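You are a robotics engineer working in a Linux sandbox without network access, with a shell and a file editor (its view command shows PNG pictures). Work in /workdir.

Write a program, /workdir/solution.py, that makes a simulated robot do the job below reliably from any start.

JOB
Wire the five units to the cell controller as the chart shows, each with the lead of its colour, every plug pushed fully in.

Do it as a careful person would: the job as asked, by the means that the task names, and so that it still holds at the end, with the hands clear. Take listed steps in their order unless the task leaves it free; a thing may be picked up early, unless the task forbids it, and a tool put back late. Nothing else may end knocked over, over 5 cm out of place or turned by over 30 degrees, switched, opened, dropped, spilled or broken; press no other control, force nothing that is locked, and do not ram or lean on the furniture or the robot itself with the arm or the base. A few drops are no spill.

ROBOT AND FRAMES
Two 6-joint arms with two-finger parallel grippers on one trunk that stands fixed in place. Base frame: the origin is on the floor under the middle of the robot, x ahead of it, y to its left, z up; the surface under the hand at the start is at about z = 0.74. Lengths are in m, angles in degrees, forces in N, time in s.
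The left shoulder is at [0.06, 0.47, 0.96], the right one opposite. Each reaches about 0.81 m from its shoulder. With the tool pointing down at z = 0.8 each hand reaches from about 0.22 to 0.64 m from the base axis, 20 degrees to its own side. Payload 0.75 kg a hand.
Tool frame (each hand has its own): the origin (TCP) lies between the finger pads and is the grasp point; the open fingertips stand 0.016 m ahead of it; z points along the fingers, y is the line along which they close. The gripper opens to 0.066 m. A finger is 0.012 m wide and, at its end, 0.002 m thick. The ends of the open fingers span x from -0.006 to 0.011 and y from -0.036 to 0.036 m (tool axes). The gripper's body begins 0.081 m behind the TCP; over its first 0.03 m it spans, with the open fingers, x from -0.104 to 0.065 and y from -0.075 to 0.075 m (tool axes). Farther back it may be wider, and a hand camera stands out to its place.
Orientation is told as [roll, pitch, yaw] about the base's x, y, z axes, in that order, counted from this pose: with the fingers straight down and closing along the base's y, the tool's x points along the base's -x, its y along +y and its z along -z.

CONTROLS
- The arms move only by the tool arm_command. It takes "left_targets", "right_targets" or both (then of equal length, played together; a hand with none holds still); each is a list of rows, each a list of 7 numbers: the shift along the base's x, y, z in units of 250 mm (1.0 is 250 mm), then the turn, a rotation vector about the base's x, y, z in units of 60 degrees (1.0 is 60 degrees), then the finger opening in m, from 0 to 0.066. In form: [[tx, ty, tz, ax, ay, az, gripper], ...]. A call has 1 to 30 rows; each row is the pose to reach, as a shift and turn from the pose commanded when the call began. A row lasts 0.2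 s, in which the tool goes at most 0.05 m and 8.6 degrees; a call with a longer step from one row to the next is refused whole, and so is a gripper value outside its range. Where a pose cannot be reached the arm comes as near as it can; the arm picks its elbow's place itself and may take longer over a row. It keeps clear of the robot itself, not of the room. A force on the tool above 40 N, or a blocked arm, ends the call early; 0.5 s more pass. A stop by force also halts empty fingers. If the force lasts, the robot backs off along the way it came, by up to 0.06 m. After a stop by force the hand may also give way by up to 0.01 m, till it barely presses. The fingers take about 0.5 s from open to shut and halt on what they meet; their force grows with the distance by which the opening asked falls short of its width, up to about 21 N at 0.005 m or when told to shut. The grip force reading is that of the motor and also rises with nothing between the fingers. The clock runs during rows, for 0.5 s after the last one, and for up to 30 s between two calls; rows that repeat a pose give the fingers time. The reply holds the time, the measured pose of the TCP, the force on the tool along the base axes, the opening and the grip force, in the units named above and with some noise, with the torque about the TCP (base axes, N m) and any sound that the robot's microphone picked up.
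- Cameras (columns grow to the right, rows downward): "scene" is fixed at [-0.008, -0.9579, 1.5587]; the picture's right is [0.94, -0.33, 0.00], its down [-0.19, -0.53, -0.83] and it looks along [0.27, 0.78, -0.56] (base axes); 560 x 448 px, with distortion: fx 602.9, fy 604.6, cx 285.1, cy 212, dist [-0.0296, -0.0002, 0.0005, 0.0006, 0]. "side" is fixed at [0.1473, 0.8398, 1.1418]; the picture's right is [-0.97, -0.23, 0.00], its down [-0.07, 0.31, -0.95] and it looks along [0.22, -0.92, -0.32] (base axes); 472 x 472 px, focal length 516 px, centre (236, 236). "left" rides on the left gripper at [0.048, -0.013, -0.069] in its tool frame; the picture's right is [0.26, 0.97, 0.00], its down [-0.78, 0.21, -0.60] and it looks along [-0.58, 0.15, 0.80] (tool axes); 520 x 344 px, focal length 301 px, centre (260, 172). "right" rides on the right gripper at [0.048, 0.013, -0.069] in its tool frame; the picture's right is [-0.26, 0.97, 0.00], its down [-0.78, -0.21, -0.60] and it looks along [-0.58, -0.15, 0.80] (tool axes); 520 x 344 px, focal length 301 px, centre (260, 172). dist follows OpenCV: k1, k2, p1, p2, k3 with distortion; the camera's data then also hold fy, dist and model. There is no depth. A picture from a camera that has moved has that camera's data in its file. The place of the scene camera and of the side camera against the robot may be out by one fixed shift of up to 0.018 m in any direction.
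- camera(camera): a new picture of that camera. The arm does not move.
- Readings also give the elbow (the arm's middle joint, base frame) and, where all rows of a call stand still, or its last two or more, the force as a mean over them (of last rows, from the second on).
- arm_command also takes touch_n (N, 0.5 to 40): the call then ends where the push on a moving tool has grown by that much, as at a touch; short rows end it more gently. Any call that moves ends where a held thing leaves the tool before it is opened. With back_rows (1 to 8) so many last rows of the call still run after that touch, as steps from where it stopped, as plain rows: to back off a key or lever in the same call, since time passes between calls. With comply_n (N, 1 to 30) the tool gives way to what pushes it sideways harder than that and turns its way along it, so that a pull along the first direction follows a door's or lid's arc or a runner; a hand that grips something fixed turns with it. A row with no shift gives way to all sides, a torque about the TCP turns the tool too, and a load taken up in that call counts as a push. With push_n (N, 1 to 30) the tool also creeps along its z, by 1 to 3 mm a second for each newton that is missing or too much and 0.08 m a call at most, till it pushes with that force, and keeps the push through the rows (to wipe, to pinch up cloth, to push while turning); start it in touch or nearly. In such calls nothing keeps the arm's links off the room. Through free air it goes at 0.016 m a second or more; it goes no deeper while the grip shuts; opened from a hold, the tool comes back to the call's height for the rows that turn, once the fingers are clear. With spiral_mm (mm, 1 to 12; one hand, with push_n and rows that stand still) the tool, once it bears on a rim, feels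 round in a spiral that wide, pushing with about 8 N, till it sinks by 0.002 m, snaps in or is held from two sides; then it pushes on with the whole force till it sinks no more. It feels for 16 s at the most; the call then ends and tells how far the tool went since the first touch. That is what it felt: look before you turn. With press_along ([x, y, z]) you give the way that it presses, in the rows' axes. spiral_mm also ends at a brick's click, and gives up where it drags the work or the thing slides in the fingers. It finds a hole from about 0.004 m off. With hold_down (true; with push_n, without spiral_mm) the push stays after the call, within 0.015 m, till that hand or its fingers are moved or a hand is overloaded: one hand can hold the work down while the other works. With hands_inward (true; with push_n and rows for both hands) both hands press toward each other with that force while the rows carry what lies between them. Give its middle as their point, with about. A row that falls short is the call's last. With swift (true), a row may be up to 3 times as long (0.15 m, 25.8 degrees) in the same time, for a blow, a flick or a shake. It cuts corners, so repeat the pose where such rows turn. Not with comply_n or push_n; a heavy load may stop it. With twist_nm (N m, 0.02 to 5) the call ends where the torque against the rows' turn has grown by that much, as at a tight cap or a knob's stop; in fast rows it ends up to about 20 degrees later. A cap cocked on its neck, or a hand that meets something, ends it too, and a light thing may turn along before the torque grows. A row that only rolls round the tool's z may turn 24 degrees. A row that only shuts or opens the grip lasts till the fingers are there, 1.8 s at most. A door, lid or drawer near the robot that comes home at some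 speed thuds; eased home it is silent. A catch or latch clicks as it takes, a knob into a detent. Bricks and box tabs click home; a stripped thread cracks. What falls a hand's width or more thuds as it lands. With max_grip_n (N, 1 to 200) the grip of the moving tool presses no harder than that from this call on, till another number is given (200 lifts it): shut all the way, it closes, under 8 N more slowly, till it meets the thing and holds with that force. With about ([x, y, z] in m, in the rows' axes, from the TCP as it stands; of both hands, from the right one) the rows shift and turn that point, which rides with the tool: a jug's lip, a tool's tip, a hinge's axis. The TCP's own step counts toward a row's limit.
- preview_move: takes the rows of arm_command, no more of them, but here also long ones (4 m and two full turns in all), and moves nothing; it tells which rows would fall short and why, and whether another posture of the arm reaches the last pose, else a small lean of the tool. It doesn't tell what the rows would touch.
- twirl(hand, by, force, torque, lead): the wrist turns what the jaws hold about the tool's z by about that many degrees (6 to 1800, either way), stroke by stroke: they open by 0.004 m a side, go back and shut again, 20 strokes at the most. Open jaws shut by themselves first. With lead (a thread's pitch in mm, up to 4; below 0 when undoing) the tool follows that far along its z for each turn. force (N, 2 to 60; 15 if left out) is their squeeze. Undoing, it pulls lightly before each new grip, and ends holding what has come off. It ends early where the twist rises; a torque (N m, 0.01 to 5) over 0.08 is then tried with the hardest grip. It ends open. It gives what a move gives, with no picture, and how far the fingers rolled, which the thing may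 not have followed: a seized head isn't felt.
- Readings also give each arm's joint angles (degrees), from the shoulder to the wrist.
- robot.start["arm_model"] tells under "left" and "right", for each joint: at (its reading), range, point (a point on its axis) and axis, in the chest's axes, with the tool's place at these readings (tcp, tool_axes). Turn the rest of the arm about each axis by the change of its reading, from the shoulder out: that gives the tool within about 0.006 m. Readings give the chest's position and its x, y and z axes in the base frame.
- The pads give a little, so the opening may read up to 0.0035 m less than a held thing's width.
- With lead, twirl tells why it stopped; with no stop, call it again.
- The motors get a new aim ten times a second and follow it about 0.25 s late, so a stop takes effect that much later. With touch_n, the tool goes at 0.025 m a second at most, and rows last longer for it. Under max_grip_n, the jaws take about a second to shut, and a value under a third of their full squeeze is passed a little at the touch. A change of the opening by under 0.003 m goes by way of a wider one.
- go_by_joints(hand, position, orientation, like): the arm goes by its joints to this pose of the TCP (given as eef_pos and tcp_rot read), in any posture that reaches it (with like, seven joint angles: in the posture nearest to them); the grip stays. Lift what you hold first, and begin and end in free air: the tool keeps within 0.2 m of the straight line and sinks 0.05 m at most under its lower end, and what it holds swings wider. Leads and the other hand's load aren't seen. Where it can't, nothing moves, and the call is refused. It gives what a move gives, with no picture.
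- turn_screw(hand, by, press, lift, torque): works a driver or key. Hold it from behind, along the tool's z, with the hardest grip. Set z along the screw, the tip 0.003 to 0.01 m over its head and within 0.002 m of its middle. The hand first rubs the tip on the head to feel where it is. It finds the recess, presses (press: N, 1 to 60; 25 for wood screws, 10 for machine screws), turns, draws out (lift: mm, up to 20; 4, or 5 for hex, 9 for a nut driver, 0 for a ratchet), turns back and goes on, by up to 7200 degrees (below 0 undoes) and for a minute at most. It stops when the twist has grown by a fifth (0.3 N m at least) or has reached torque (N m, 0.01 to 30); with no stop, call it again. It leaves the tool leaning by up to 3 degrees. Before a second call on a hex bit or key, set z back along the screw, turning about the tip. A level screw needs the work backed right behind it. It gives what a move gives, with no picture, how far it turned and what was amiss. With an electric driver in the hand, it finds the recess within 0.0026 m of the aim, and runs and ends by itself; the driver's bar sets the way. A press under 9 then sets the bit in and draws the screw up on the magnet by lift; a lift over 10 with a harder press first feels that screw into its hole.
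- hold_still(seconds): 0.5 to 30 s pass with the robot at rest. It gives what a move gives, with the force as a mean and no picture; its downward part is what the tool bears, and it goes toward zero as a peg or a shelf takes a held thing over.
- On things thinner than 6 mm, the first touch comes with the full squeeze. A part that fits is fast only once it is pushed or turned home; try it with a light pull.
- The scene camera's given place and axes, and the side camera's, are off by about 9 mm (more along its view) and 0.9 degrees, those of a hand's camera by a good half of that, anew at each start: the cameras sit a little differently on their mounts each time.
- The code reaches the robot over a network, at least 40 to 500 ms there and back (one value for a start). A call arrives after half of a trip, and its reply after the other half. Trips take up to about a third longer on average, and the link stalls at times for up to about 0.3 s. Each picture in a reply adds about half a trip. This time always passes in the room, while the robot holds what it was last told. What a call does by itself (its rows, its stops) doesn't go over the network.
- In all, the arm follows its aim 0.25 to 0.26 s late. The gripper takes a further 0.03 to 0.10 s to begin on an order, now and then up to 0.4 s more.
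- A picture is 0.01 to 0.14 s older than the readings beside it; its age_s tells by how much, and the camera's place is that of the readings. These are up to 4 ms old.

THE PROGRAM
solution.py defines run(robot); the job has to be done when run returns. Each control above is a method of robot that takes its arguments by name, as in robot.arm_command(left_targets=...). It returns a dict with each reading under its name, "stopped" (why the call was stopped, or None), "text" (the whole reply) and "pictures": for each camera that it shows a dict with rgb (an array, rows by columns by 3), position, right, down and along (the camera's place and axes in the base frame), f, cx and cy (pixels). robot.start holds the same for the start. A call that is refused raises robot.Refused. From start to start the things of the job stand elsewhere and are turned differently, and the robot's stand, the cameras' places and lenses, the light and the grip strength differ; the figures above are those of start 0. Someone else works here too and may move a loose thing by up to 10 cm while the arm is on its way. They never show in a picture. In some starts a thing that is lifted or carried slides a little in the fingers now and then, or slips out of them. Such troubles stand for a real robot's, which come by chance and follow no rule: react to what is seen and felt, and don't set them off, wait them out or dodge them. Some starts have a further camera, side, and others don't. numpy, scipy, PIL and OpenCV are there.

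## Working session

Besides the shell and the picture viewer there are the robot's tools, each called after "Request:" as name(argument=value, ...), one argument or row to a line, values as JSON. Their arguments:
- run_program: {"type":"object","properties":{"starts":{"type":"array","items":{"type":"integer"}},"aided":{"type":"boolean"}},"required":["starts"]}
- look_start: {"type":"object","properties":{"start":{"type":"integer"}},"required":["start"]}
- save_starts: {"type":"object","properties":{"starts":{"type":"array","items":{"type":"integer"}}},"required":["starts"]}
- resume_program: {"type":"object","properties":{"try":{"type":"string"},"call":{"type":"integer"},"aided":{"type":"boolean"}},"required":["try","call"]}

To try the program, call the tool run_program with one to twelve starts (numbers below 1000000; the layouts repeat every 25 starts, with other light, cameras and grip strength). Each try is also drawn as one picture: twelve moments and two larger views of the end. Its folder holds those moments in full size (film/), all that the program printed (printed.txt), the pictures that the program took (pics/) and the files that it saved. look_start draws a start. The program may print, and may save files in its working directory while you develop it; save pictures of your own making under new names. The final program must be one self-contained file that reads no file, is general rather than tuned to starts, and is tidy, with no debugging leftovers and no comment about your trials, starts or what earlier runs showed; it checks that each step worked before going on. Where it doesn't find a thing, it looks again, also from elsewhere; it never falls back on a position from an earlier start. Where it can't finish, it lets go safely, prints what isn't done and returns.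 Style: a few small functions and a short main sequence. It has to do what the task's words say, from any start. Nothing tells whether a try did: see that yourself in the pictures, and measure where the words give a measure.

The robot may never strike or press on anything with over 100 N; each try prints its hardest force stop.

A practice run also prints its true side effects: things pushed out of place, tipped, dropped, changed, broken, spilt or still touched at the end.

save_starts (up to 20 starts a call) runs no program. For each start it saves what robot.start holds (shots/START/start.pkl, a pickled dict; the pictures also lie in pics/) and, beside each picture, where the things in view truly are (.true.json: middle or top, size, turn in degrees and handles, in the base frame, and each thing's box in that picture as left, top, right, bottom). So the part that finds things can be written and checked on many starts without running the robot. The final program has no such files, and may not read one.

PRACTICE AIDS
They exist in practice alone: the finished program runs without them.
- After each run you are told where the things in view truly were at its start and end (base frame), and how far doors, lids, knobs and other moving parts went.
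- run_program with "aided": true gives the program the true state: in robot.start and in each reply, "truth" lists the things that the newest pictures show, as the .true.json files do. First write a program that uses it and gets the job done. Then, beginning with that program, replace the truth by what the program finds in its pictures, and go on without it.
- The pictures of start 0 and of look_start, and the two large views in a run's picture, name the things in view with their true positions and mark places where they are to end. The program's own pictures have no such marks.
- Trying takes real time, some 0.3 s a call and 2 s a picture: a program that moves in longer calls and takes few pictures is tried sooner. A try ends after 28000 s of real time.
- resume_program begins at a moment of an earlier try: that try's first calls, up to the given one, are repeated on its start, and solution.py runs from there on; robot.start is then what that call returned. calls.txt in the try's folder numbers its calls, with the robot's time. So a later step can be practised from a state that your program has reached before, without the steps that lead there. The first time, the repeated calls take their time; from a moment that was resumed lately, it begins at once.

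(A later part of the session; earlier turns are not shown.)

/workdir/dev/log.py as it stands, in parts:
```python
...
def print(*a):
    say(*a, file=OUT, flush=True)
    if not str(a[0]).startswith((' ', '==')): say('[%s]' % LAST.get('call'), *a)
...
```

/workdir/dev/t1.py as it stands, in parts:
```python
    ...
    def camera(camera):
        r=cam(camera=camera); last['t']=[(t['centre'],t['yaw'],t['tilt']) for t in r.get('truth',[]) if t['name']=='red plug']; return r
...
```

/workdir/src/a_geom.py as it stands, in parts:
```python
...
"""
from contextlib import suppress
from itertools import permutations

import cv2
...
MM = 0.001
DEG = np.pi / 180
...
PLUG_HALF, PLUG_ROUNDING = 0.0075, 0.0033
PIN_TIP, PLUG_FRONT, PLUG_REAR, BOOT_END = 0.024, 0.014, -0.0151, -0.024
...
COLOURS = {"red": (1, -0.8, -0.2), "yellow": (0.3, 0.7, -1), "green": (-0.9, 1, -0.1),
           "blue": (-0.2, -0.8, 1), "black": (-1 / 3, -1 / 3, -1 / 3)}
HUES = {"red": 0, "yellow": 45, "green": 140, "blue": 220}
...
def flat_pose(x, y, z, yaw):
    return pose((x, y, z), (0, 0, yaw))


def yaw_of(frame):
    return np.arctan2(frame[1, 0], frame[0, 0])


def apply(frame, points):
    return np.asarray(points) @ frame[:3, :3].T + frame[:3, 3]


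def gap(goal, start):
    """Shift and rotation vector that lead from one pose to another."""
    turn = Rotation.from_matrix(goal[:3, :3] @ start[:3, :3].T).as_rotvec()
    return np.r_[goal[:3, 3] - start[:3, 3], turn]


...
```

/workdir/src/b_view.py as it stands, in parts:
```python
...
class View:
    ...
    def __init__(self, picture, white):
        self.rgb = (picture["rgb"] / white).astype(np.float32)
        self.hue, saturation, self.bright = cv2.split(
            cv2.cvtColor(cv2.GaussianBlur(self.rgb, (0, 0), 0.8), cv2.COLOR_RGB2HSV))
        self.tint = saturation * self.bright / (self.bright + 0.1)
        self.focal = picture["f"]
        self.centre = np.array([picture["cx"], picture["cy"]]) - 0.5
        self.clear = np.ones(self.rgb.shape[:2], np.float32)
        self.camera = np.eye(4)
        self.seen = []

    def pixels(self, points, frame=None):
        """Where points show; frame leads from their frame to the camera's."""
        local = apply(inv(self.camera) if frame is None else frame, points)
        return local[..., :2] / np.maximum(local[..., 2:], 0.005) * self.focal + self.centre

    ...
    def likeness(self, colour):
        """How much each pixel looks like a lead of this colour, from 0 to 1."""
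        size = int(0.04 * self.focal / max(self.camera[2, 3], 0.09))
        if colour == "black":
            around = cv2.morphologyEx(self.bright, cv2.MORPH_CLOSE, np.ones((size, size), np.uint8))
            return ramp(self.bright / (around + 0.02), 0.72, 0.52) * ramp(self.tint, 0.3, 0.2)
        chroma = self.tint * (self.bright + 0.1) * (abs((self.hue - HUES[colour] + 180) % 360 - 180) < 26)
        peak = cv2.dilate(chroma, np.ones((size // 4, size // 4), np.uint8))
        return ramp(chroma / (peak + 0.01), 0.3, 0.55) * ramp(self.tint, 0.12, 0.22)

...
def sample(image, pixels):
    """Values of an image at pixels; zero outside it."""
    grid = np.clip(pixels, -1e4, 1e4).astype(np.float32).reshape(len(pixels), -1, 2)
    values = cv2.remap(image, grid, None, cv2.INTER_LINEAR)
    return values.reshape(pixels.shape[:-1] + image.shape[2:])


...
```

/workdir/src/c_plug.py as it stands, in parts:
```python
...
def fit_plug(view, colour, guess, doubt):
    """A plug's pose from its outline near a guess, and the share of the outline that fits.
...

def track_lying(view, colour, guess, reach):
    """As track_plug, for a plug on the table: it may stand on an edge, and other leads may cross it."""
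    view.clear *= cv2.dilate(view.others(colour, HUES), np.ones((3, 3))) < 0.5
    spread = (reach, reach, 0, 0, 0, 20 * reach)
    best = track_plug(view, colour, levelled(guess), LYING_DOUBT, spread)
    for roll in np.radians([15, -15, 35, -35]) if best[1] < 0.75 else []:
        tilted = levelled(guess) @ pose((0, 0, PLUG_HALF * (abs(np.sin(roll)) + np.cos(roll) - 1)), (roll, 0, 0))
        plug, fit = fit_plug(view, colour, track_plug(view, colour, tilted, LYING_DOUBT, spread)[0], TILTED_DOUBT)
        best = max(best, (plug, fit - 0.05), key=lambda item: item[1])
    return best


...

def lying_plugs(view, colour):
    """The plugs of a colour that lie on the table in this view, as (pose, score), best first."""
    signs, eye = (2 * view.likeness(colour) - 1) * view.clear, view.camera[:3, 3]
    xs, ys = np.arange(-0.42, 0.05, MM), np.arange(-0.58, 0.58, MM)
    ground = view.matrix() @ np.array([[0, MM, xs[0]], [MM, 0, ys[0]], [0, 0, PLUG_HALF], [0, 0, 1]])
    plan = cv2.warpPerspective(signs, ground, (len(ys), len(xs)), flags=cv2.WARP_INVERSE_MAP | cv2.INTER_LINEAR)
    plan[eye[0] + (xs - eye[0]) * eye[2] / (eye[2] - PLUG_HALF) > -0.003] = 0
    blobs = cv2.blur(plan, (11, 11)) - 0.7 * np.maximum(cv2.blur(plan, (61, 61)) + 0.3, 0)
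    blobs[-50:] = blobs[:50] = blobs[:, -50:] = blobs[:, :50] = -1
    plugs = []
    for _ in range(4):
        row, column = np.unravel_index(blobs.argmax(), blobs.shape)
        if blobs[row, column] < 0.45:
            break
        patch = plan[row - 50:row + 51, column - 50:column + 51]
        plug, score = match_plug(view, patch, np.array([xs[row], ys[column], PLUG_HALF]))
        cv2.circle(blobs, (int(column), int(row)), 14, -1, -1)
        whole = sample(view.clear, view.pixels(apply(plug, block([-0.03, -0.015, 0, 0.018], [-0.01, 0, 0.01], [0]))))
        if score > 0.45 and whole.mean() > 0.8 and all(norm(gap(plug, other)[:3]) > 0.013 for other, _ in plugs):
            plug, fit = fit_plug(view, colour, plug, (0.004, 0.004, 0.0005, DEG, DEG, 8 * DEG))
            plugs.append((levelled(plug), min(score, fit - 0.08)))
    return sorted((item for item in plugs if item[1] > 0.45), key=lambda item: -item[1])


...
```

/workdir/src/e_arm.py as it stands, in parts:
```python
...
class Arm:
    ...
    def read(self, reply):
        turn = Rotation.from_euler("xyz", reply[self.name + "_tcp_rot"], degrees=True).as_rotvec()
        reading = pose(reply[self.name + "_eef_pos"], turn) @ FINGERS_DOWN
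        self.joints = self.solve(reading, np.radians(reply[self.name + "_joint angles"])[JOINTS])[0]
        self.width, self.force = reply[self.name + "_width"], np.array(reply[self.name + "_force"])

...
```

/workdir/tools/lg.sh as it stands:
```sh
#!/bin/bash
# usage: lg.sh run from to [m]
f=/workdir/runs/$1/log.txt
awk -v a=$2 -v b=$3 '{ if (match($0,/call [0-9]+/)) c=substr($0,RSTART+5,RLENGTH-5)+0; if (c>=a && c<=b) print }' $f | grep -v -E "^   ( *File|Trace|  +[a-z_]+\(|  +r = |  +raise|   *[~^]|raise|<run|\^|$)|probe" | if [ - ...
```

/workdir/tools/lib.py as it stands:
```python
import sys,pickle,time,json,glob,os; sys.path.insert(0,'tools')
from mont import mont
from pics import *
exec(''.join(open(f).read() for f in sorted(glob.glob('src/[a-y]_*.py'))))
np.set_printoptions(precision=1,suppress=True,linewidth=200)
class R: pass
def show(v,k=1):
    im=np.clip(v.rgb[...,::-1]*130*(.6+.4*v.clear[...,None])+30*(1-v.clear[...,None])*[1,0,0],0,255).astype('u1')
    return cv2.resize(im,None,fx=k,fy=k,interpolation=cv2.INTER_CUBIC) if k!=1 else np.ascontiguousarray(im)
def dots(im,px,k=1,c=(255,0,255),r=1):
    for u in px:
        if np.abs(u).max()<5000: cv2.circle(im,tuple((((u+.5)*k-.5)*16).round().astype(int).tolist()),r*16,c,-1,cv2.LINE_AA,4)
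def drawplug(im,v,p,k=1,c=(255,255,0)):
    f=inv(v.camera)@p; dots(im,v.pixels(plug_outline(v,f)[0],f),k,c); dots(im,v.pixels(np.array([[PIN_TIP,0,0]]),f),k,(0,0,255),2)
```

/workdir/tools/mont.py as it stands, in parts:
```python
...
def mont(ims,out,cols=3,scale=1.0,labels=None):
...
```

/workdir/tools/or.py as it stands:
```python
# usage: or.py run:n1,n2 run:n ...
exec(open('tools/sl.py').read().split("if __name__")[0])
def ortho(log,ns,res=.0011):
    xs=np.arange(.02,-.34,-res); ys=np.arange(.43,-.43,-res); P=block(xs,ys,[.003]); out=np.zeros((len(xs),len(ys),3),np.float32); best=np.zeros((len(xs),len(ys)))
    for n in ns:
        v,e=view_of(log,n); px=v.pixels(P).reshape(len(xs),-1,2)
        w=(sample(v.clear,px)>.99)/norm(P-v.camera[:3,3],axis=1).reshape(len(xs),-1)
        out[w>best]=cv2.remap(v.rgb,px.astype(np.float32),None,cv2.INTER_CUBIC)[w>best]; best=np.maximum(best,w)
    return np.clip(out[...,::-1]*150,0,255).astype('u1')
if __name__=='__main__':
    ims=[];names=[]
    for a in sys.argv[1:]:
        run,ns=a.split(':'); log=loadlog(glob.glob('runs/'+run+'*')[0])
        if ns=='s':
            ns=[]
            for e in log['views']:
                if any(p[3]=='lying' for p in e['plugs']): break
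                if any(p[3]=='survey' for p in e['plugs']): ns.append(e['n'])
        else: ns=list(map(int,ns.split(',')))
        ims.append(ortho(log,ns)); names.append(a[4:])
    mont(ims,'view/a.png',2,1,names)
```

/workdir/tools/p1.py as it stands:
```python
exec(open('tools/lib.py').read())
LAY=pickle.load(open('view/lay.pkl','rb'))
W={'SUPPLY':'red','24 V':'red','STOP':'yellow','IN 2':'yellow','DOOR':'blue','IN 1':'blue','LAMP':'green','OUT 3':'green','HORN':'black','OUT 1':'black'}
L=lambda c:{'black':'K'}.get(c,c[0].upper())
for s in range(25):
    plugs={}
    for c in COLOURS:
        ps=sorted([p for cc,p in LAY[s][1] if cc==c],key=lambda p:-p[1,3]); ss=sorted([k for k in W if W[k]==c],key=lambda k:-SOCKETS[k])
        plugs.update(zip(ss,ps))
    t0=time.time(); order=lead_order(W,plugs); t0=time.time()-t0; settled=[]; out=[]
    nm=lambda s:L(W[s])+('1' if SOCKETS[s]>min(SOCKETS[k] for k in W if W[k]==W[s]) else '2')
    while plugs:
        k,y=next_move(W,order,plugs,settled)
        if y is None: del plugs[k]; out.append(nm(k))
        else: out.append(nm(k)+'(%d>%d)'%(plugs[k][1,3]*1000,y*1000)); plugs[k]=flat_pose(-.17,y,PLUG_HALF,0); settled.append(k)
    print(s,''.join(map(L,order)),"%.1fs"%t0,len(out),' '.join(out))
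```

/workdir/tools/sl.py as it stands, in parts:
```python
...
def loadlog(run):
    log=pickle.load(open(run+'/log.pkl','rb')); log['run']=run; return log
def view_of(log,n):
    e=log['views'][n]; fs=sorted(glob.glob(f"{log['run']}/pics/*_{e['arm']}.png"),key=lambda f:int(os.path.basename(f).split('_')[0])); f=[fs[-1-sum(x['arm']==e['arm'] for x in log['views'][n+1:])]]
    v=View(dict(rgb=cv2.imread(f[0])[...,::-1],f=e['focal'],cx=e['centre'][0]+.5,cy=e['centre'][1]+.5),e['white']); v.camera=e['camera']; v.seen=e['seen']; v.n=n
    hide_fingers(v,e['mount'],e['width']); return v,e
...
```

View /workdir/start0/pics/000_scene.png

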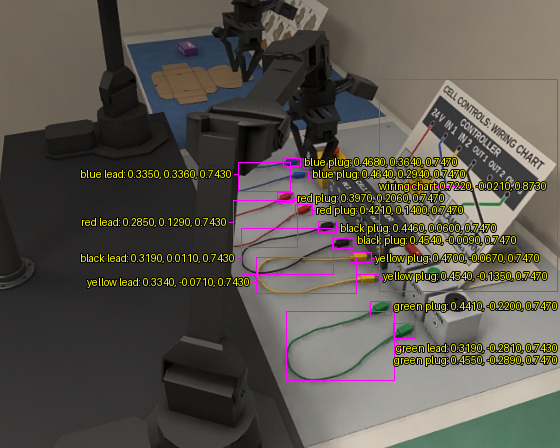

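```bash
cd /workdir; python tools/p1.py; python tools/or.py 016_start101:s 016_start102:s 016_start103:s 016_start110:s 016_start112:s 016_start117:s
```

```text
0 YGKBR 0.3s 13 R2 K2(-40>-40) K1 Y1(-98>84) Y2 Y1 G2 G1 K2 B2(262>15) B1 B2 R1
1 YGKBR 0.3s 12 R2 Y1(-59>84) K1 Y2 Y1 G2 G1 K2 B2(308>15) R1 B1 B2
2 YGKBR 0.3s 14 R2 K2(-12>-84) K1 Y1(-141>84) Y2 R1(200>200) Y1 G1 G2 K2 B2(252>15) B1 B2 R1
3 YGKBR 0.3s 13 R2 R1(193>193) Y1 K2(-35>-35) K1 Y2 G1 G2 K2 B2(285>15) R1 B1 B2
4 YGKBR 0.3s 13 K1 R2 Y1(-125>84) Y2 B2(225>225) Y1 G1 G2 K2 B2(225>15) B1 B2 R1
5 YGKBR 0.3s 13 K1 R1(148>148) R2 Y1(-90>84) Y2 Y1 G1 G2 K2 B2(294>15) R1 B1 B2
6 YGKBR 0.3s 12 R2 Y1 K2(-47>-47) K1 Y2 G1 G2 K2 B2(255>15) B1 B2 R1
7 YGKBR 0.3s 13 R2 K2(-31>-31) K1 Y1(-153>84) Y2 Y1 G2 G1 K2 B2(257>15) B1 B2 R1
8 YGKBR 0.3s 13 R2 Y1(-52>84) K2(3>-84) K1 Y2 Y1 G2 G1 K2 B2(242>15) B1 B2 R1
9 YGKBR 0.3s 12 K1 R2 Y1(-103>84) Y2 Y1 G1 G2 K2 B2(266>15) B1 B2 R1
10 YGKBR 0.3s 13 R2 K2(-35>-35) K1 Y1(-156>84) G1 Y2 Y1 G2 K2 B2(267>15) R1 B1 B2
11 YGKBR 0.3s 13 R2 K2(-21>-84) K1 Y1(-127>84) Y2 Y1 G2 G1 K2 B2(258>15) B1 B2 R1
12 RYGKB 0.3s 14 R2 B2(326>326) R1 K2(-45>-45) K1 Y1(-144>84) Y2 Y1 G1 G2 K2 B2(326>15) B1 B2
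13 YGKBR 0.2s 12 R2 K1 Y1(-106>84) Y2 Y1 G1 G2 K2 B2(250>15) B1 B2 R1
14 YGKBR 0.2s 12 K1 R2 Y1(-132>84) Y2 Y1 G1 G2 K2 B2(281>15) R1 B1 B2
15 YGKBR 0.2s 15 K2(35>-84) K1 R2 Y1(-89>84) Y2 R1(211>211) B2(248>248) Y1 G2 G1 K2 B2(248>15) B1 B2 R1
16 YGKBR 0.2s 13 R2 K2(-26>-26) K1 Y1(-101>84) Y2 Y1 G2 G1 K2 B2(239>15) B1 B2 R1
17 YGKBR 0.2s 14 R2 K2(-42>-42) K1 Y1(-89>84) Y2 R1(212>212) Y1 G2 G1 K2 B2(305>15) R1 B1 B2
18 YGKBR 0.2s 15 R1(157>157) R2 K2(-30>-30) K1 Y1(-62>84) Y2 B2(247>247) Y1 G1 G2 K2 B2(247>15) B1 B2 R1
19 YGKBR 0.2s 13 R2 K1 Y1(-135>84) Y2 R1(193>193) Y1 G1 G2 K2 B2(245>15) B1 B2 R1
20 YGKBR 0.2s 13 R2 K1 Y1(-117>84) Y2 R1(173>173) Y1 G1 G2 K2 B2(247>15) B1 B2 R1
21 YGKBR 0.2s 14 K2(-20>-84) K1 R1(94>185) R2 Y1(-97>84) Y2 Y1 G2 G1 K2 B2(261>15) B1 B2 R1
22 YGKBR 0.2s 14 R2 Y1(-83>84) K2(-4>-84) K1 Y2 R1(175>175) Y1 G1 G2 K2 B2(262>15) R1 B1 B2
23 YGKBR 0.2s 13 K2(77>-84) K1 R2 Y1(-116>84) Y2 Y1 G1 G2 K2 B2(247>15) B1 B2 R1
24 YGKBR 0.2s 13 R2 K2(-60>-60) K1 Y1(-110>84) Y2 Y1 G2 G1 K2 B2(246>15) B1 B2 R1
```

View /workdir/view/a.png

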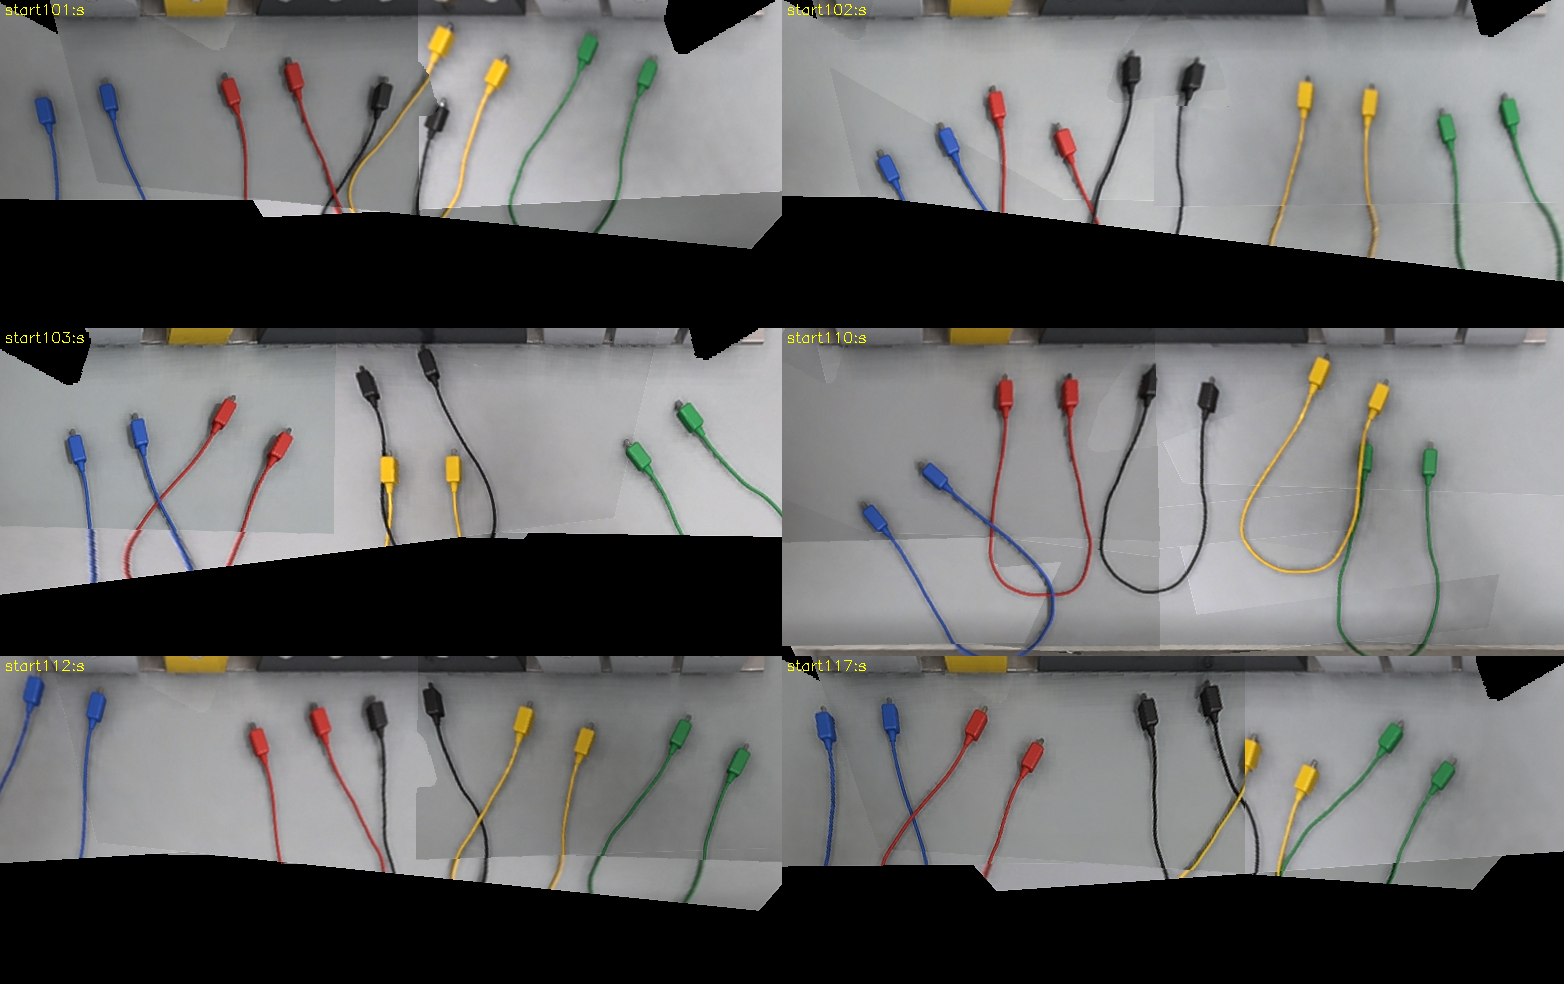

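```bash
cd /workdir; cp -r src old/v16; grep -n "== job\|Trying\|Not done" runs/016_start102/log.txt | cut -c1-220 | tail -12; grep -c " look" runs/016_start102/log.txt; tools/lg.sh 016_start102 0 9999 | tail -150 | grep -A6 "look" | head -40
```

```text
1866:Trying again: no loose plug was found
1912:Trying again: no loose plug was found
1958:Trying again: no loose plug was found
2004:Trying again: no loose plug was found
2050:Trying again: no loose plug was found
2096:Trying again: no loose plug was found
2142:Trying again: no loose plug was found
2188:Trying again: no loose plug was found
2234:Trying again: no loose plug was found
2280:Trying again: no loose plug was found
2326:Trying again: no loose plug was found
2343:Not done: no plug is fully in at SUPPLY
614
 look 538 l call 1233 seen 1 corr [ 0.2 -0.   0.   0.   0.   0.1] w 65.9
 look 539 r call 1235 seen 0 corr [ 0.1  0.2 -0.1  0.   0.1  0. ] w 65.5
Trying again: no loose plug was found
       item, socket, stop = next_job(cell)
== recover t=1819 call 1235
== next_job t=1819 call 1235
 look 540 l call 1237 seen 0 corr [ 0.1 -0.  -0.   0.  -0.  -0.1] w 65.9
 look 541 r call 1239 seen 1 corr [ 0.2 -0.1 -0.2 -0.  -0.  -0. ] w 65.5
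 look 542 l call 1241 seen 1 corr [-0.  -0.1 -0.3 -0.1  0.   0.1] w 65.9
 look 543 r call 1243 seen 0 corr [0.1 0.1 0.3 0.  0.  0. ] w 65.5
 look 544 l call 1245 seen 1 corr [ 0.2 -0.1 -0.  -0.  -0.   0. ] w 65.9
 look 545 r call 1247 seen 1 corr [-0.2 -0.2 -0.1 -0.   0.   0. ] w 65.5
 look 546 l call 1249 seen 0 corr [-0.1  0.3 -0.2  0.1 -0.  -0. ] w 65.9
 look 547 r call 1251 seen 1 corr [-0.4 -0.1 -0.1  0.1 -0.   0. ] w 65.5
 look 548 l call 1253 seen 1 corr [-0.2 -0.1 -0.1 -0.   0.   0. ] w 65.9
 look 549 r call 1255 seen 1 corr [-0.1  0.2 -0.1 -0.  -0.1  0.1] w 65.5
 look 550 l call 1257 seen 1 corr [ 0.1 -0.1  0.1 -0.  -0.   0. ] w 65.9
 look 551 r call 1259 seen 0 corr [ 0.   0.1  0.2 -0.   0.  -0.1] w 65.5
 look 552 l call 1261 seen 1 corr [ 0.1 -0.1  0.  -0.   0.   0. ] w 65.9
 look 553 r call 1263 seen 0 corr [ 0.3 -0.   0.2  0.  -0.  -0. ] w 65.5
Trying again: no loose plug was found
       item, socket, stop = next_job(cell)
== recover t=1861 call 1263
== next_job t=1861 call 1263
 look 554 l call 1265 seen 0 corr [ 0.   0.  -0.1  0.1 -0.  -0. ] w 65.9
 look 555 r call 1267 seen 1 corr [ 0.1  0.1 -0.4 -0.   0.   0. ] w 65.5
 look 556 l call 1269 seen 1 corr [-0.2  0.1 -0.1 -0.1  0.   0. ] w 65.9
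 look 557 r call 1271 seen 0 corr [ 0.1  0.1  0.2  0.   0.  -0. ] w 65.5
 look 558 l call 1273 seen 1 corr [ 0.1 -0.1  0.1 -0.  -0.   0. ] w 65.9
 look 559 r call 1275 seen 0 corr [-0.2 -0.   0.3 -0.   0.   0. ] w 65.5
 look 560 l call 1277 seen 0 corr [ 0.   0.2 -0.1  0.   0.  -0. ] w 65.9
 look 561 r call 1279 seen 1 corr [-0.4 -0.4 -0.1  0.1 -0.   0. ] w 65.5
 look 562 l call 1281 seen 1 corr [-0.1 -0.  -0.1  0.   0.   0. ] w 65.9
 look 563 r call 1283 seen 1 corr [ 0.1  0.1 -0.2 -0.  -0.   0. ] w 65.5
 look 564 l call 1285 seen 1 corr [ 0.1 -0.1 -0.  -0.  -0.  -0. ] w 65.9
 look 565 r call 1287 seen 0 corr [ 0.2  0.1 -0.1  0.  -0.  -0.1] w 65.5
 look 566 l call 1289 seen 1 corr [ 0.1 -0.1  0.  -0.  -0.   0. ] w 65.9
 look 567 r call 1291 seen 0 corr [ 0.2  0.   0.1  0.   0.  -0. ] w 65.5
Trying again: no loose plug was found
       item, socket, stop = next_job(cell)
```

```bash
cd /workdir; for s in 103 110 112 117; do echo $s; grep -n "== job\|Trying\|Not done\|STOP \|SOUND pop" runs/016_start$s/log.txt | cut -c1-170 | grep -B1 "Trying\|Not done\|pop"; done
```

```text
103
330:== job OUT 1 None loose red(-80 189 -31) blu(-115 345 13) blu(-97 277 11) bla(-85 138 -122) bla(-130 -84 0)
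343:Trying again: the black plug is not where it was
365:== job OUT 1 None loose red(-75 186 -30) blu(-115 345 13) blu(-97 277 11) bla(-117 -76 -64) bla(-90 152 87)
375:Trying again: the black plug is not where it was
399:== job OUT 1 None loose red(-75 186 -31) blu(-115 345 13) blu(-97 277 11) bla(-95 144 -116) bla(-117 -76 -64)
412:Trying again: the black plug is not where it was
434:== job OUT 1 None loose red(-75 186 -31) blu(-115 345 14) blu(-98 277 11) bla(-89 138 -101) bla(-117 -76 -64)
447:Trying again: the black plug is not where it was
110
771:== job HORN None loose blu(-189 327 38) blu(-212 -13 -27) bla(-90 -68 177)
881:Trying again: the black plug did not go into HORN
112
618:STOP stopped in row 1 (left hand): the force on the tool passed its limit at 52 N (the readings are from after the stop); the commanded pose is now the measured one
621:Trying again: the blue plug could not be gripped
640:== job IN 1 None loose blu(-19 386 46) blu(-147 30 -5)
642:Trying again: the blue plug is out of reach
661:== job IN 1 None loose blu(-19 387 46) blu(-147 30 -5)
663:Trying again: the blue plug is out of reach
682:== job IN 1 None loose blu(-19 387 46) blu(-147 30 -5)
684:Trying again: the blue plug is out of reach
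117
478:== job HORN None loose red(-82 169 -42) blu(-60 379 8) blu(-51 309 7) bla(-187 -98 -179)
573:Trying again: the black plug did not go into HORN
587:== job HORN None loose red(-82 169 -42) blu(-60 379 8) blu(-51 309 7) bla(-341 -227 -90)
592:Trying again: the black plug is not where it was
646:== job HORN None loose red(-82 168 -42) blu(-51 309 7) blu(-59 380 9) bla(-90 -341 -151)
648:Trying again: the black plug is out of reach
667:== job HORN None loose red(-82 168 -42) blu(-51 309 7) blu(-59 380 9) bla(-90 -341 -151)
669:Trying again: the black plug is out of reach
--
920:== job HORN None loose bla(-91 -341 -152)
922:Trying again: the black plug is out of reach
941:== job HORN None loose bla(-91 -341 -152)
943:Trying again: the black plug is out of reach
962:== job HORN None loose bla(-91 -340 -153)
964:Trying again: the black plug is out of reach
983:== job HORN None loose bla(-91 -340 -153)
985:Trying again: the black plug is out of reach
1004:== job HORN None loose bla(-91 -340 -152)
1006:Trying again: the black plug is out of reach
1025:== job HORN None loose bla(-92 -340 -153)
1027:Trying again: the black plug is out of reach
1046:== job HORN None loose bla(-91 -340 -152)
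1048:Trying again: the black plug is out of reach
1067:== job HORN None loose bla(-91 -340 -153)
1069:Trying again: the black plug is out of reach
1088:== job HORN None loose bla(-91 -340 -153)
1090:Trying again: the black plug is out of reach
1109:== job HORN None loose bla(-92 -340 -153)
1111:Trying again: the black plug is out of reach
1130:== job HORN None loose bla(-91 -340 -153)
1132:Trying again: the black plug is out of reach
1151:== job HORN None loose bla(-92 -340 -153)
1153:Trying again: the black plug is out of reach
1172:== job HORN None loose bla(-92 -340 -153)
1174:Trying again: the black plug is out of reach
1193:== job HORN None loose bla(-91 -340 -153)
1195:Trying again: the black plug is out of reach
1214:== job HORN None loose bla(-92 -340 -153)
1216:Trying again: the black plug is out of reach
1235:== job HORN None loose bla(-91 -340 -153)
1237:Trying again: the black plug is out of reach
1256:== job HORN None loose bla(-92 -340 -153)
1258:Trying again: the black plug is out of reach
1277:== job HORN None loose bla(-91 -340 -153)
1279:Trying again: the black plug is out of reach
1298:== job HORN None loose bla(-92 -340 -152)
1300:Trying again: the black plug is out of reach
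1319:== job HORN None loose bla(-92 -340 -153)
1321:Trying again: the black plug is out of reach
1340:== job HORN None loose bla(-92 -340 -153)
1342:Trying again: the black plug is out of reach
1361:== job HORN None loose bla(-92 -340 -153)
1363:Trying again: the black plug is out of reach
1382:== job HORN None loose bla(-92 -340 -153)
1384:Trying again: the black plug is out of reach
1403:== job HORN None loose bla(-92 -340 -153)
1405:Trying again: the black plug is out of reach
1424:== job HORN None loose bla(-92 -340 -153)
1426:Trying again: the black plug is out of reach
1445:== job HORN None loose bla(-92 -340 -153)
1447:Trying again: the black plug is out of reach
1466:== job HORN None loose bla(-92 -340 -153)
1468:Trying again: the black plug is out of reach
1487:== job HORN None loose bla(-91 -340 -153)
1489:Trying again: the black plug is out of reach
1508:== job HORN None loose bla(-92 -340 -152)
1510:Trying again: the black plug is out of reach
1529:== job HORN None loose bla(-92 -340 -153)
1531:Trying again: the black plug is out of reach
1550:== job HORN None loose bla(-92 -340 -153)
1552:Trying again: the black plug is out of reach
1567:Not done: no plug is fully in at HORN
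```

```bash
cd /workdir; cat > /tmp/y.py <<'E'
exec(open('tools/sl.py').read().split("if __name__")[0])
def crop(run,n,xy,half=45,k=3):
    log=loadlog('runs/'+run); v,e=view_of(log,n); u=v.pixels(np.array([xy[0],xy[1],7.5])*MM).round().astype(int)
    v.clear[:]=1; im=cv2.copyMakeBorder(show(v),200,200,200,200,0); u=np.clip(u,-100,600)+200
    return cv2.resize(im[u[1]-half:u[1]+half,u[0]-half:u[0]+half],None,fx=k,fy=k,interpolation=cv2.INTER_CUBIC)
E
tools/lg.sh 016_start103 170 215 | cut -c1-150 | head -70; python tools/or.py 016_start102:540,541,542,543,544,545,546,547,548
```

```text
 look 61 r call 172 seen 0 corr [0. 0. 0. 0. 0. 0.] w 31.7
   lying green [ -78.3 -325.9    6.8   -0.9    1.    13.4] tip [ -54.9 -320.3    6.3] 0.79 d [ 0.6 -0.2 -0.7 -0.7  1.1  0.3] [0.465, -0.395, 0.747] -7
 look 62 r call 177 seen 0 corr [0. 0. 0. 0. 0. 0.] w 13.9
   held green [ -93.7 -330.5   44.1   -0.9    2.9   13.8] tip [ -70.4 -324.8   42.8] 0.86 d [-0.4 -0.2  0.1 -0.2  3.   0.2] [0.45, -0.4, 0.784] -76.0 
== plug_in t=266 call 177 right LAMP 17 0
 look 63 r call 179 seen 1 corr [ 0.3  0.4 -0.  -0.  -0.  -0.1] w 13.9
   held green [ -66.5 -275.2   47.4   -0.9    0.8   -0.7] tip [ -42.5 -275.5   47.1] 0.84 d [ 0.  -0.1 -0.  -0.6  0.6 -0.4] [0.477, -0.345, 0.787] -90
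== enter t=269 call 179 right LAMP 0 (0, 0)
 look 64 r call 181 seen 1 corr [-0.3  0.1  0.1  0.   0.1 -0.1] w 13.9
   held green [ -41.7 -275.    44.2   -0.2    0.4   -0.3] tip [ -17.8 -275.1   44. ] 0.84 d [-0.3  0.1  0.3 -0.2  0.5 -0.2] [0.502, -0.345, 0.784] -89
 look 65 r call 184 seen 0 corr [ 0.   0.1 -0.2  0.1 -0.  -0.1] w 13.9
   held green [ -29.8 -274.2   42.4   -0.4   -0.2   -0.1] tip [  -5.8 -274.2   42.5] 0.81 d [ 0.  -0.1 -0.  -0.8 -0.1 -0.4] [0.514, -0.344, 0.782] -89
 look 66 r call 187 seen 1 corr [-0.  0. -0.  0.  0. -0.] w 13.8
   held green [ -20.  -275.4   41.2   -0.2    1.9   -0.4] tip [   3.9 -275.6   40.5] 0.86 d [-0.2  0.1  0.2 -0.3  1.4 -0.1] [0.524, -0.345, 0.781] -89
== push_home t=278 call 187 right LAMP 0
 SOUND heard snap
== next_job t=286 call 197
 look 71 r call 199 seen 5 corr [ 0.4  0.2  0.5  0.1 -0.2 -0. ] w 65.9
   survey red (-76 186 -31) 0.70
   survey blue (-115 345 14) 0.77 (-98 278 13) 0.76
   survey black (-40 -52 -136) 0.82 (-80 147 -132) 0.51
== job HORN -0.08499999999999999 loose red(-76 186 -31) blu(-115 345 14) blu(-98 278 13) bla(-40 -52 -136) bla(-80 147 -132)
== put_aside t=290 call 199 ('black', [-40.0, -53.0, -136.0]) HORN -5
== pick t=290 call 199 right ('black', [-40.0, -53.0, -136.0]) -10 0
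 look 72 r call 202 seen 0 corr [0. 0. 0. 0. 0. 0.] w 31.8
   lying black [ -41.   -51.9    7.4   -0.2    0.2 -136.6] tip [-58.4 -68.5   7.5] 0.84 d [-0.1 -1.  -0.1 -0.2 -0.1 -0.6] [0.505, -0.122, 0.747] 149.0
 look 73 r call 206 seen 0 corr [0. 0. 0. 0. 0. 0.] w 31.8
   lying black [ -41.   -52.     7.3   -0.2    0.8 -136.8] tip [-58.5 -68.5   7.2] 0.84 d [ 0.1  0.  -0.2 -0.7  0.1 -0.3] [0.505, -0.122, 0.747] 149.0
 look 74 r call 211 seen 0 corr [0. 0. 0. 0. 0. 0.] w 13.7
   held black [ -31.   -41.2   33.2    0.1    1.3 -137.3] tip [-48.6 -57.5  33. ] 0.78 d [ 0.8 -0.3 -0.9 -0.9  1.1 -0.3] [0.516, -0.111, 0.774] 48.0 9
== set_down t=315 call 211 right black [-130.   -85.     7.5    0.     0.     0. ]
 look 75 r call 213 seen 0 corr [0. 0. 0. 0. 0. 0.] w 13.7
   held black [-129.8  -83.4   45.2    2.8   -1.4   -0.6] tip [-105.8  -83.7   45.8] 0.73 d [ 0.   0.2  0.1  0.7  0.3 -0.2] [0.414, -0.154, 0.785] -13
```

View /workdir/view/a.png

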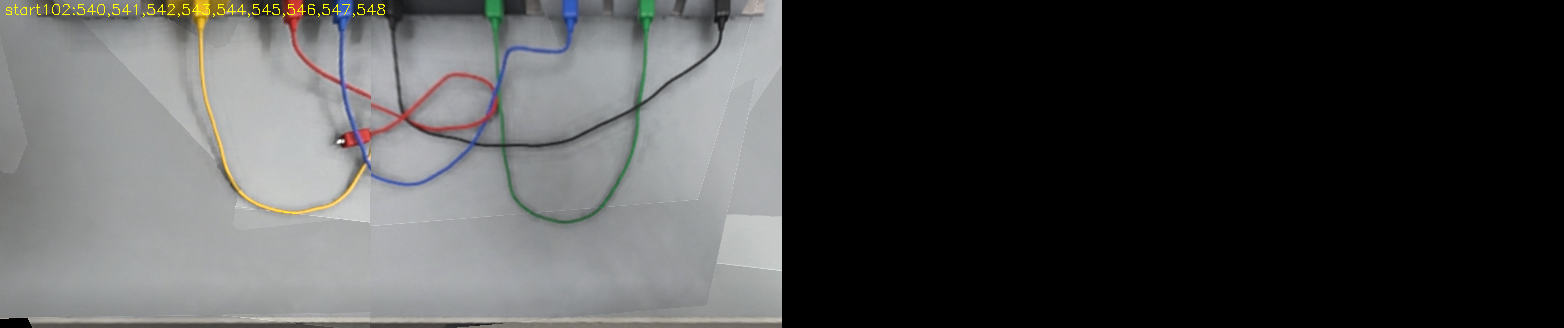

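```bash
cd /workdir; python - <<'E'
import re
p='src/b_view.py'; s=open(p).read()
s=s.replace('''        self.seen = []

    def pixels''','''        self.seen, self.likenesses = [], {}

    def pixels''')
s=s.replace('''        """How much each pixel looks like a lead of this colour, from 0 to 1."""
        size = int(''','''        """How much each pixel looks like a lead of this colour, from 0 to 1."""
        if colour not in self.likenesses:
            self.likenesses[colour] = self.measure_likeness(colour)
        return self.likenesses[colour]

    def measure_likeness(self, colour):
        size = int(''')
open(p,'w').write(s)
p='src/c_plug.py'; s=open(p).read()
s=s.replace('''    view.clear *= cv2.dilate(view.others(colour, HUES), np.ones((3, 3))) < 0.5
    spread''','''    view = without_others(view, colour)
    spread''')
s=s.replace('''def track_lying(''','''def without_others(view, colour):
    """The same picture with the other coloured leads marked as not clear."""
    view = copy(view)
    view.clear = view.clear * (cv2.dilate(view.others(colour, HUES), np.ones((3, 3))) < 0.5)
    return view


def track_lying(''')
s=s.replace('''def lying_plugs(view, colour):
    """The plugs of a colour that lie on the table in this view, as (pose, score), best first."""
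    signs, eye = (2 * view.likeness(colour) - 1) * view.clear, view.camera[:3, 3]
''','''def follow_lead(view, colour, plug, count):
    """Poses every 6 mm along a lying plug's lead, heading toward the plug, and how plainly it shows at each."""
    image = np.maximum(view.likeness(colour), 0.4 * view.others(colour)) * view.clear
    point, heading, frames, scores = apply(plug, (PLUG_REAR, 0, -0.003)), yaw_of(plug), [], []
    for index in range(count):
        turns = np.radians(np.arange(-40, 41, 5) if index else [0])
        ways = -np.c_[np.cos(heading + turns), np.sin(heading + turns), 0 * turns]
        along = sample(image, view.pixels(point + ways[:, None] * np.arange(0.004, 0.017, 0.002)[:, None])).mean(1)
        best = (along - 0.3 * turns ** 2).argmax()
        if along[best] < 0.3:
            break
        point, heading = point + 0.006 * ways[best], heading + turns[best]
        frames.append(flat_pose(*point[:2], PLUG_HALF, heading))
        scores.append(along[best])
    return frames, scores


def end_for_end(plug):
    return plug @ flat_pose(PLUG_FRONT + PLUG_REAR, 0, 0, np.pi)


def right_way_round(view, colour, plug):
    """Whether a lying plug's lead leaves it at the rear, as far as the picture tells."""
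    rear, front = (sum(follow_lead(view, colour, way, 6)[1]) for way in (plug, end_for_end(plug)))
    return front < rear + 1


def lying_plugs(view, colour):
    """The plugs of a colour that lie on the table in this view, as (pose, score), best first."""
    others = cv2.dilate(view.others(colour, HUES), np.ones((2, 2)))
    signs, eye = np.maximum(2 * view.likeness(colour) - 1, 1.2 * others - 1) * view.clear, view.camera[:3, 3]
''')
s=s.replace('''            plug, fit = fit_plug(view, colour, plug, (0.004''','''            plug = plug if right_way_round(view, colour, plug) else end_for_end(plug)
            plug, fit = fit_plug(without_others(view, colour), colour, plug, (0.004''')
open(p,'w').write(s)
p='src/a_geom.py'; s=open(p).read()
s=s.replace("from contextlib import suppress\n","from contextlib import suppress\nfrom copy import copy\n")
open(p,'w').write(s)
E
cat > tools/s2.py <<'E'
# compare the present survey with the logged one on all high views
exec(open('tools/sl.py').read().split("if __name__")[0])
def crop(v,p,half=32,k=3):
    u=v.pixels(p[:3,3]).round().astype(int); c=v.clear.copy(); v.clear[:]=1; im=show(v,k); v.clear[:]=c
    dots(im,v.pixels(apply(p,[[PIN_TIP,0,0]])),k,(255,0,255),2)
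    im=cv2.copyMakeBorder(im,600,600,600,600,0); u=np.clip(u,-100,600)*k+600
    return im[u[1]-half*k:u[1]+half*k,u[0]-half*k:u[0]+half*k]
if __name__=='__main__':
  ims=[];names=[];tot=0
  for run in sys.argv[1:]:
    log=loadlog('runs/'+run); cnt=0; shown=[]
    for e in log['views'][5:]:
        if not (e['camera'][2,3]>.3 and e['camera'][2,2]<-.85): continue
        cnt+=1
        if cnt>34: break
        v,_=view_of(log,e['n']); 
        for c in COLOURS:
            tr=[np.array(t['centre']) for t in e['truth'] if t['name']==c+' plug' and t['centre'][2]<.765]
            if not tr and not any(p[0]==c for p in e['plugs']): continue
            old=[(p[1],p[2]) for p in e['plugs'] if p[0]==c and p[3]=='survey']; new=lying_plugs(v,c); tot+=len(new)
            def true(p): return min([norm(apply(flat_pose(*e['state'][:4]),p[:3,3])[:2]-t[:2]) for t in tr]+[9])<.03
            for tag,A,B in (('new',new,old),('lost',old,new)):
                for p,s in A:
                    m=[q for q,_ in B if norm(gap(p,q)[:3])<.008]
                    t=tag if not m else 'turn' if tag=='new' and norm(gap(p,m[0])[3:])>.35 else None
                    if t and not any(t==a and norm(p[:2,3]-b)<.005 for a,b in shown):
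                        shown.append((t,p[:2,3])); ims.append(crop(v,p)); names.append('%s %d %s%s %.2f'%(run[-3:],e['n'],t,'' if true(p) else '!',s))
  print(tot,len(ims)); mont(ims[:48],'view/a.png',8,1,names)
E
time python tools/s2.py 016_start101 016_start102 016_start103 016_start110 016_start111 016_start112 016_start117
```

```text
58 7
real	0m22.661s
user	0m23.009s
sys	0m0.488s
```

View /workdir/view/a.png

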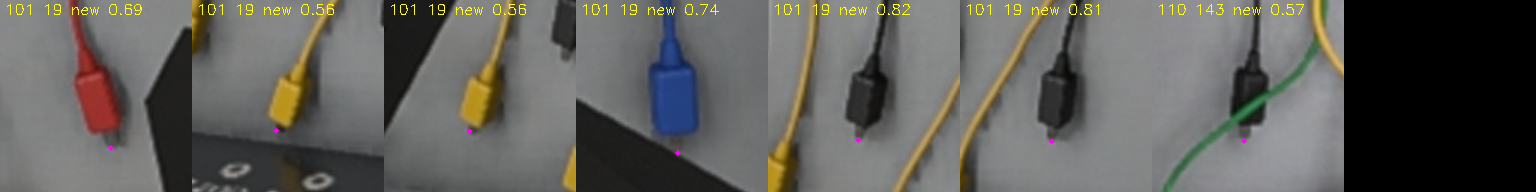

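```bash
cd /workdir; sed -i "s/if not (e\['camera'\]\[2,3\]>.3 and e\['camera'\]\[2,2\]<-.85): continue/if not (e['camera'][2,3]>.3 and (any(p[3]=='survey' for p in e['plugs']) or e['n']>150)): continue/; s/log\['views'\]\[5:\]/log['views'][2:]/" tools/s2.py; time python tools/s2.py 016_start101 016_start102 016_start103 016_start110 016_start111 016_start112 016_start117
```

```text
524 16
real	2m44.981s
user	2m45.757s
sys	0m1.273s
```

View /workdir/view/a.png

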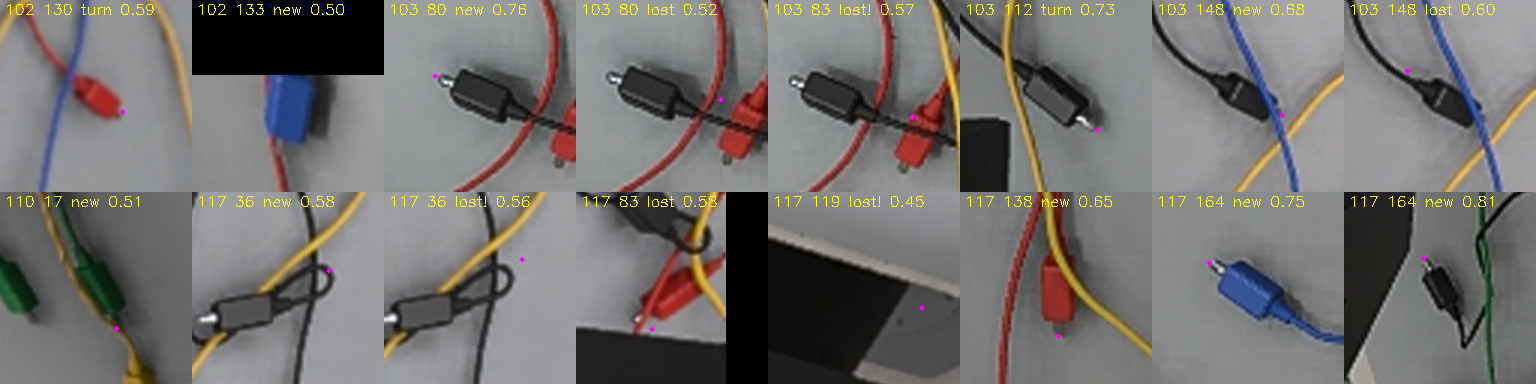

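```bash
cd /workdir; cat > /tmp/z.py <<'E'
exec(open('tools/s2.py').read().split("if __name__=='__main__':\n  ims")[0].replace("'__main__'","'x'"))
log=loadlog('runs/016_start102'); ims=[]
for n in range(540,554):
    v,e=view_of(log,n); r=lying_plugs(v,'red'); print(n,[(p[:2,3]*1000,round(yaw_of(p)/DEG),round(s,2)) for p,s in r])
    ims.append(crop(v,flat_pose(-.132,.045,.0075,1.7)))
mont(ims,'view/a.png',7,1,list(range(540,554)))
E
python /tmp/z.py
```

```text
540 []
541 []
542 []
543 []
544 []
545 []
546 []
547 []
548 []
549 []
550 []
551 []
552 []
553 []
```

View /workdir/view/a.png

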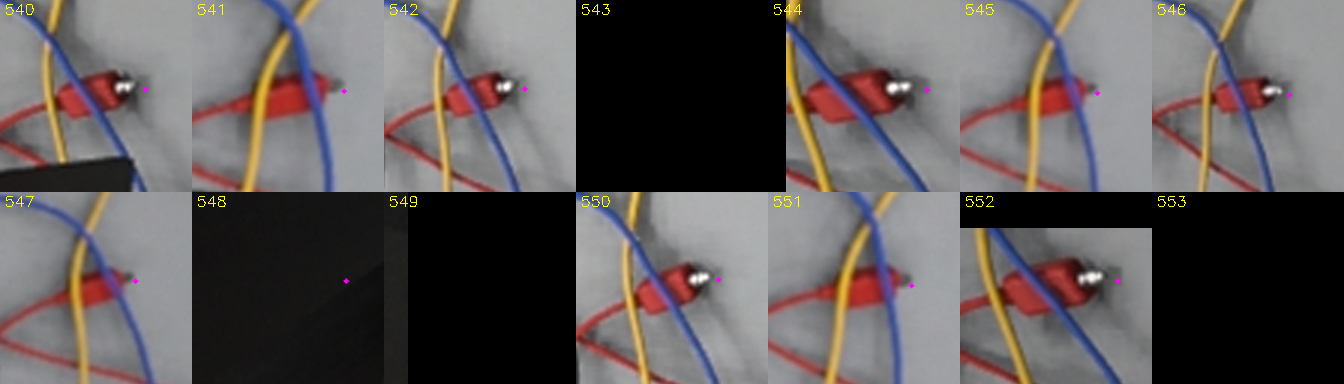

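```bash
cd /workdir; cat > /tmp/z.py <<'E'
exec(open('tools/s2.py').read().split("if __name__=='__main__':\n  ims")[0].replace("'__main__'","'x'"))
src=open('src/c_plug.py').read()
src=src.replace("        if blobs[row, column] < 0.45:","        print('  blob %.2f'%blobs[row,column],xs[row]*1000//1,ys[column]*1000//1); IM.append(plan[row-50:row+50,column-50:column+50])\n        if blobs[row, column] < 0.3:").replace("        if score > 0.45 and","        print('   score %.2f whole %.2f'%(score,whole.mean()))\n        if score > 0.3 and").replace("            plugs.append((levelled","            print('   fit %.2f'%fit)\n            plugs.append((levelled")
exec(src)
log=loadlog('runs/016_start102'); ims=[]
for n in (540,541,542,544,545,547):
    IM=[]; v,e=view_of(log,n); r=lying_plugs(v,'red'); print(n,[(p[:2,3]*1000,round(yaw_of(p)/DEG),round(s,2)) for p,s in r])
    ims.append(cv2.resize(cv2.cvtColor(((IM[0]+1)*127).astype('u1'),8),None,fx=2,fy=2))
mont(ims,'view/a.png',7,1)
E
python /tmp/z.py
```

```text
  blob 0.94 -130.0 29.0
   score 0.36 whole 1.00
   fit 0.85
  blob 0.91 -135.0 49.0
   score 0.37 whole 1.00
  blob 0.45 -114.0 -15.0
   score 0.18 whole 0.75
  blob 0.37 -11.0 110.0
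   score 0.14 whole 1.00
540 []
  blob 1.00 -131.0 43.0
   score 0.42 whole 1.00
   fit 0.86
  blob 0.68 -112.0 -11.0
   score 0.18 whole 0.70
  blob 0.42 -130.0 27.0
   score 0.41 whole 1.00
  blob 0.40 -91.0 29.0
   score 0.20 whole 0.57
541 []
  blob 0.95 -130.0 29.0
   score 0.37 whole 1.00
   fit 0.86
  blob 0.88 -135.0 48.0
   score 0.37 whole 1.00
  blob 0.54 -71.0 -125.0
   score 0.04 whole 1.00
  blob 0.48 -115.0 -16.0
   score 0.17 whole 1.00
542 []
  blob 0.92 -135.0 48.0
   score 0.37 whole 0.75
  blob 0.89 -129.0 30.0
   score 0.37 whole 0.75
  blob 0.24 -84.0 27.0
544 []
  blob 1.00 -131.0 44.0
   score 0.39 whole 1.00
   fit 0.50
  blob 0.69 -112.0 -11.0
   score 0.21 whole 1.00
  blob 0.55 -14.0 158.0
   score 0.11 whole 1.00
  blob 0.43 -104.0 -23.0
   score 0.16 whole 1.00
545 []
  blob 1.00 -132.0 42.0
   score 0.40 whole 1.00
   fit 0.50
  blob 0.77 -112.0 -11.0
   score 0.23 whole 1.00
  blob 0.53 -14.0 157.0
   score 0.11 whole 1.00
  blob 0.45 -119.0 -96.0
   score 0.16 whole 1.00
547 []
```

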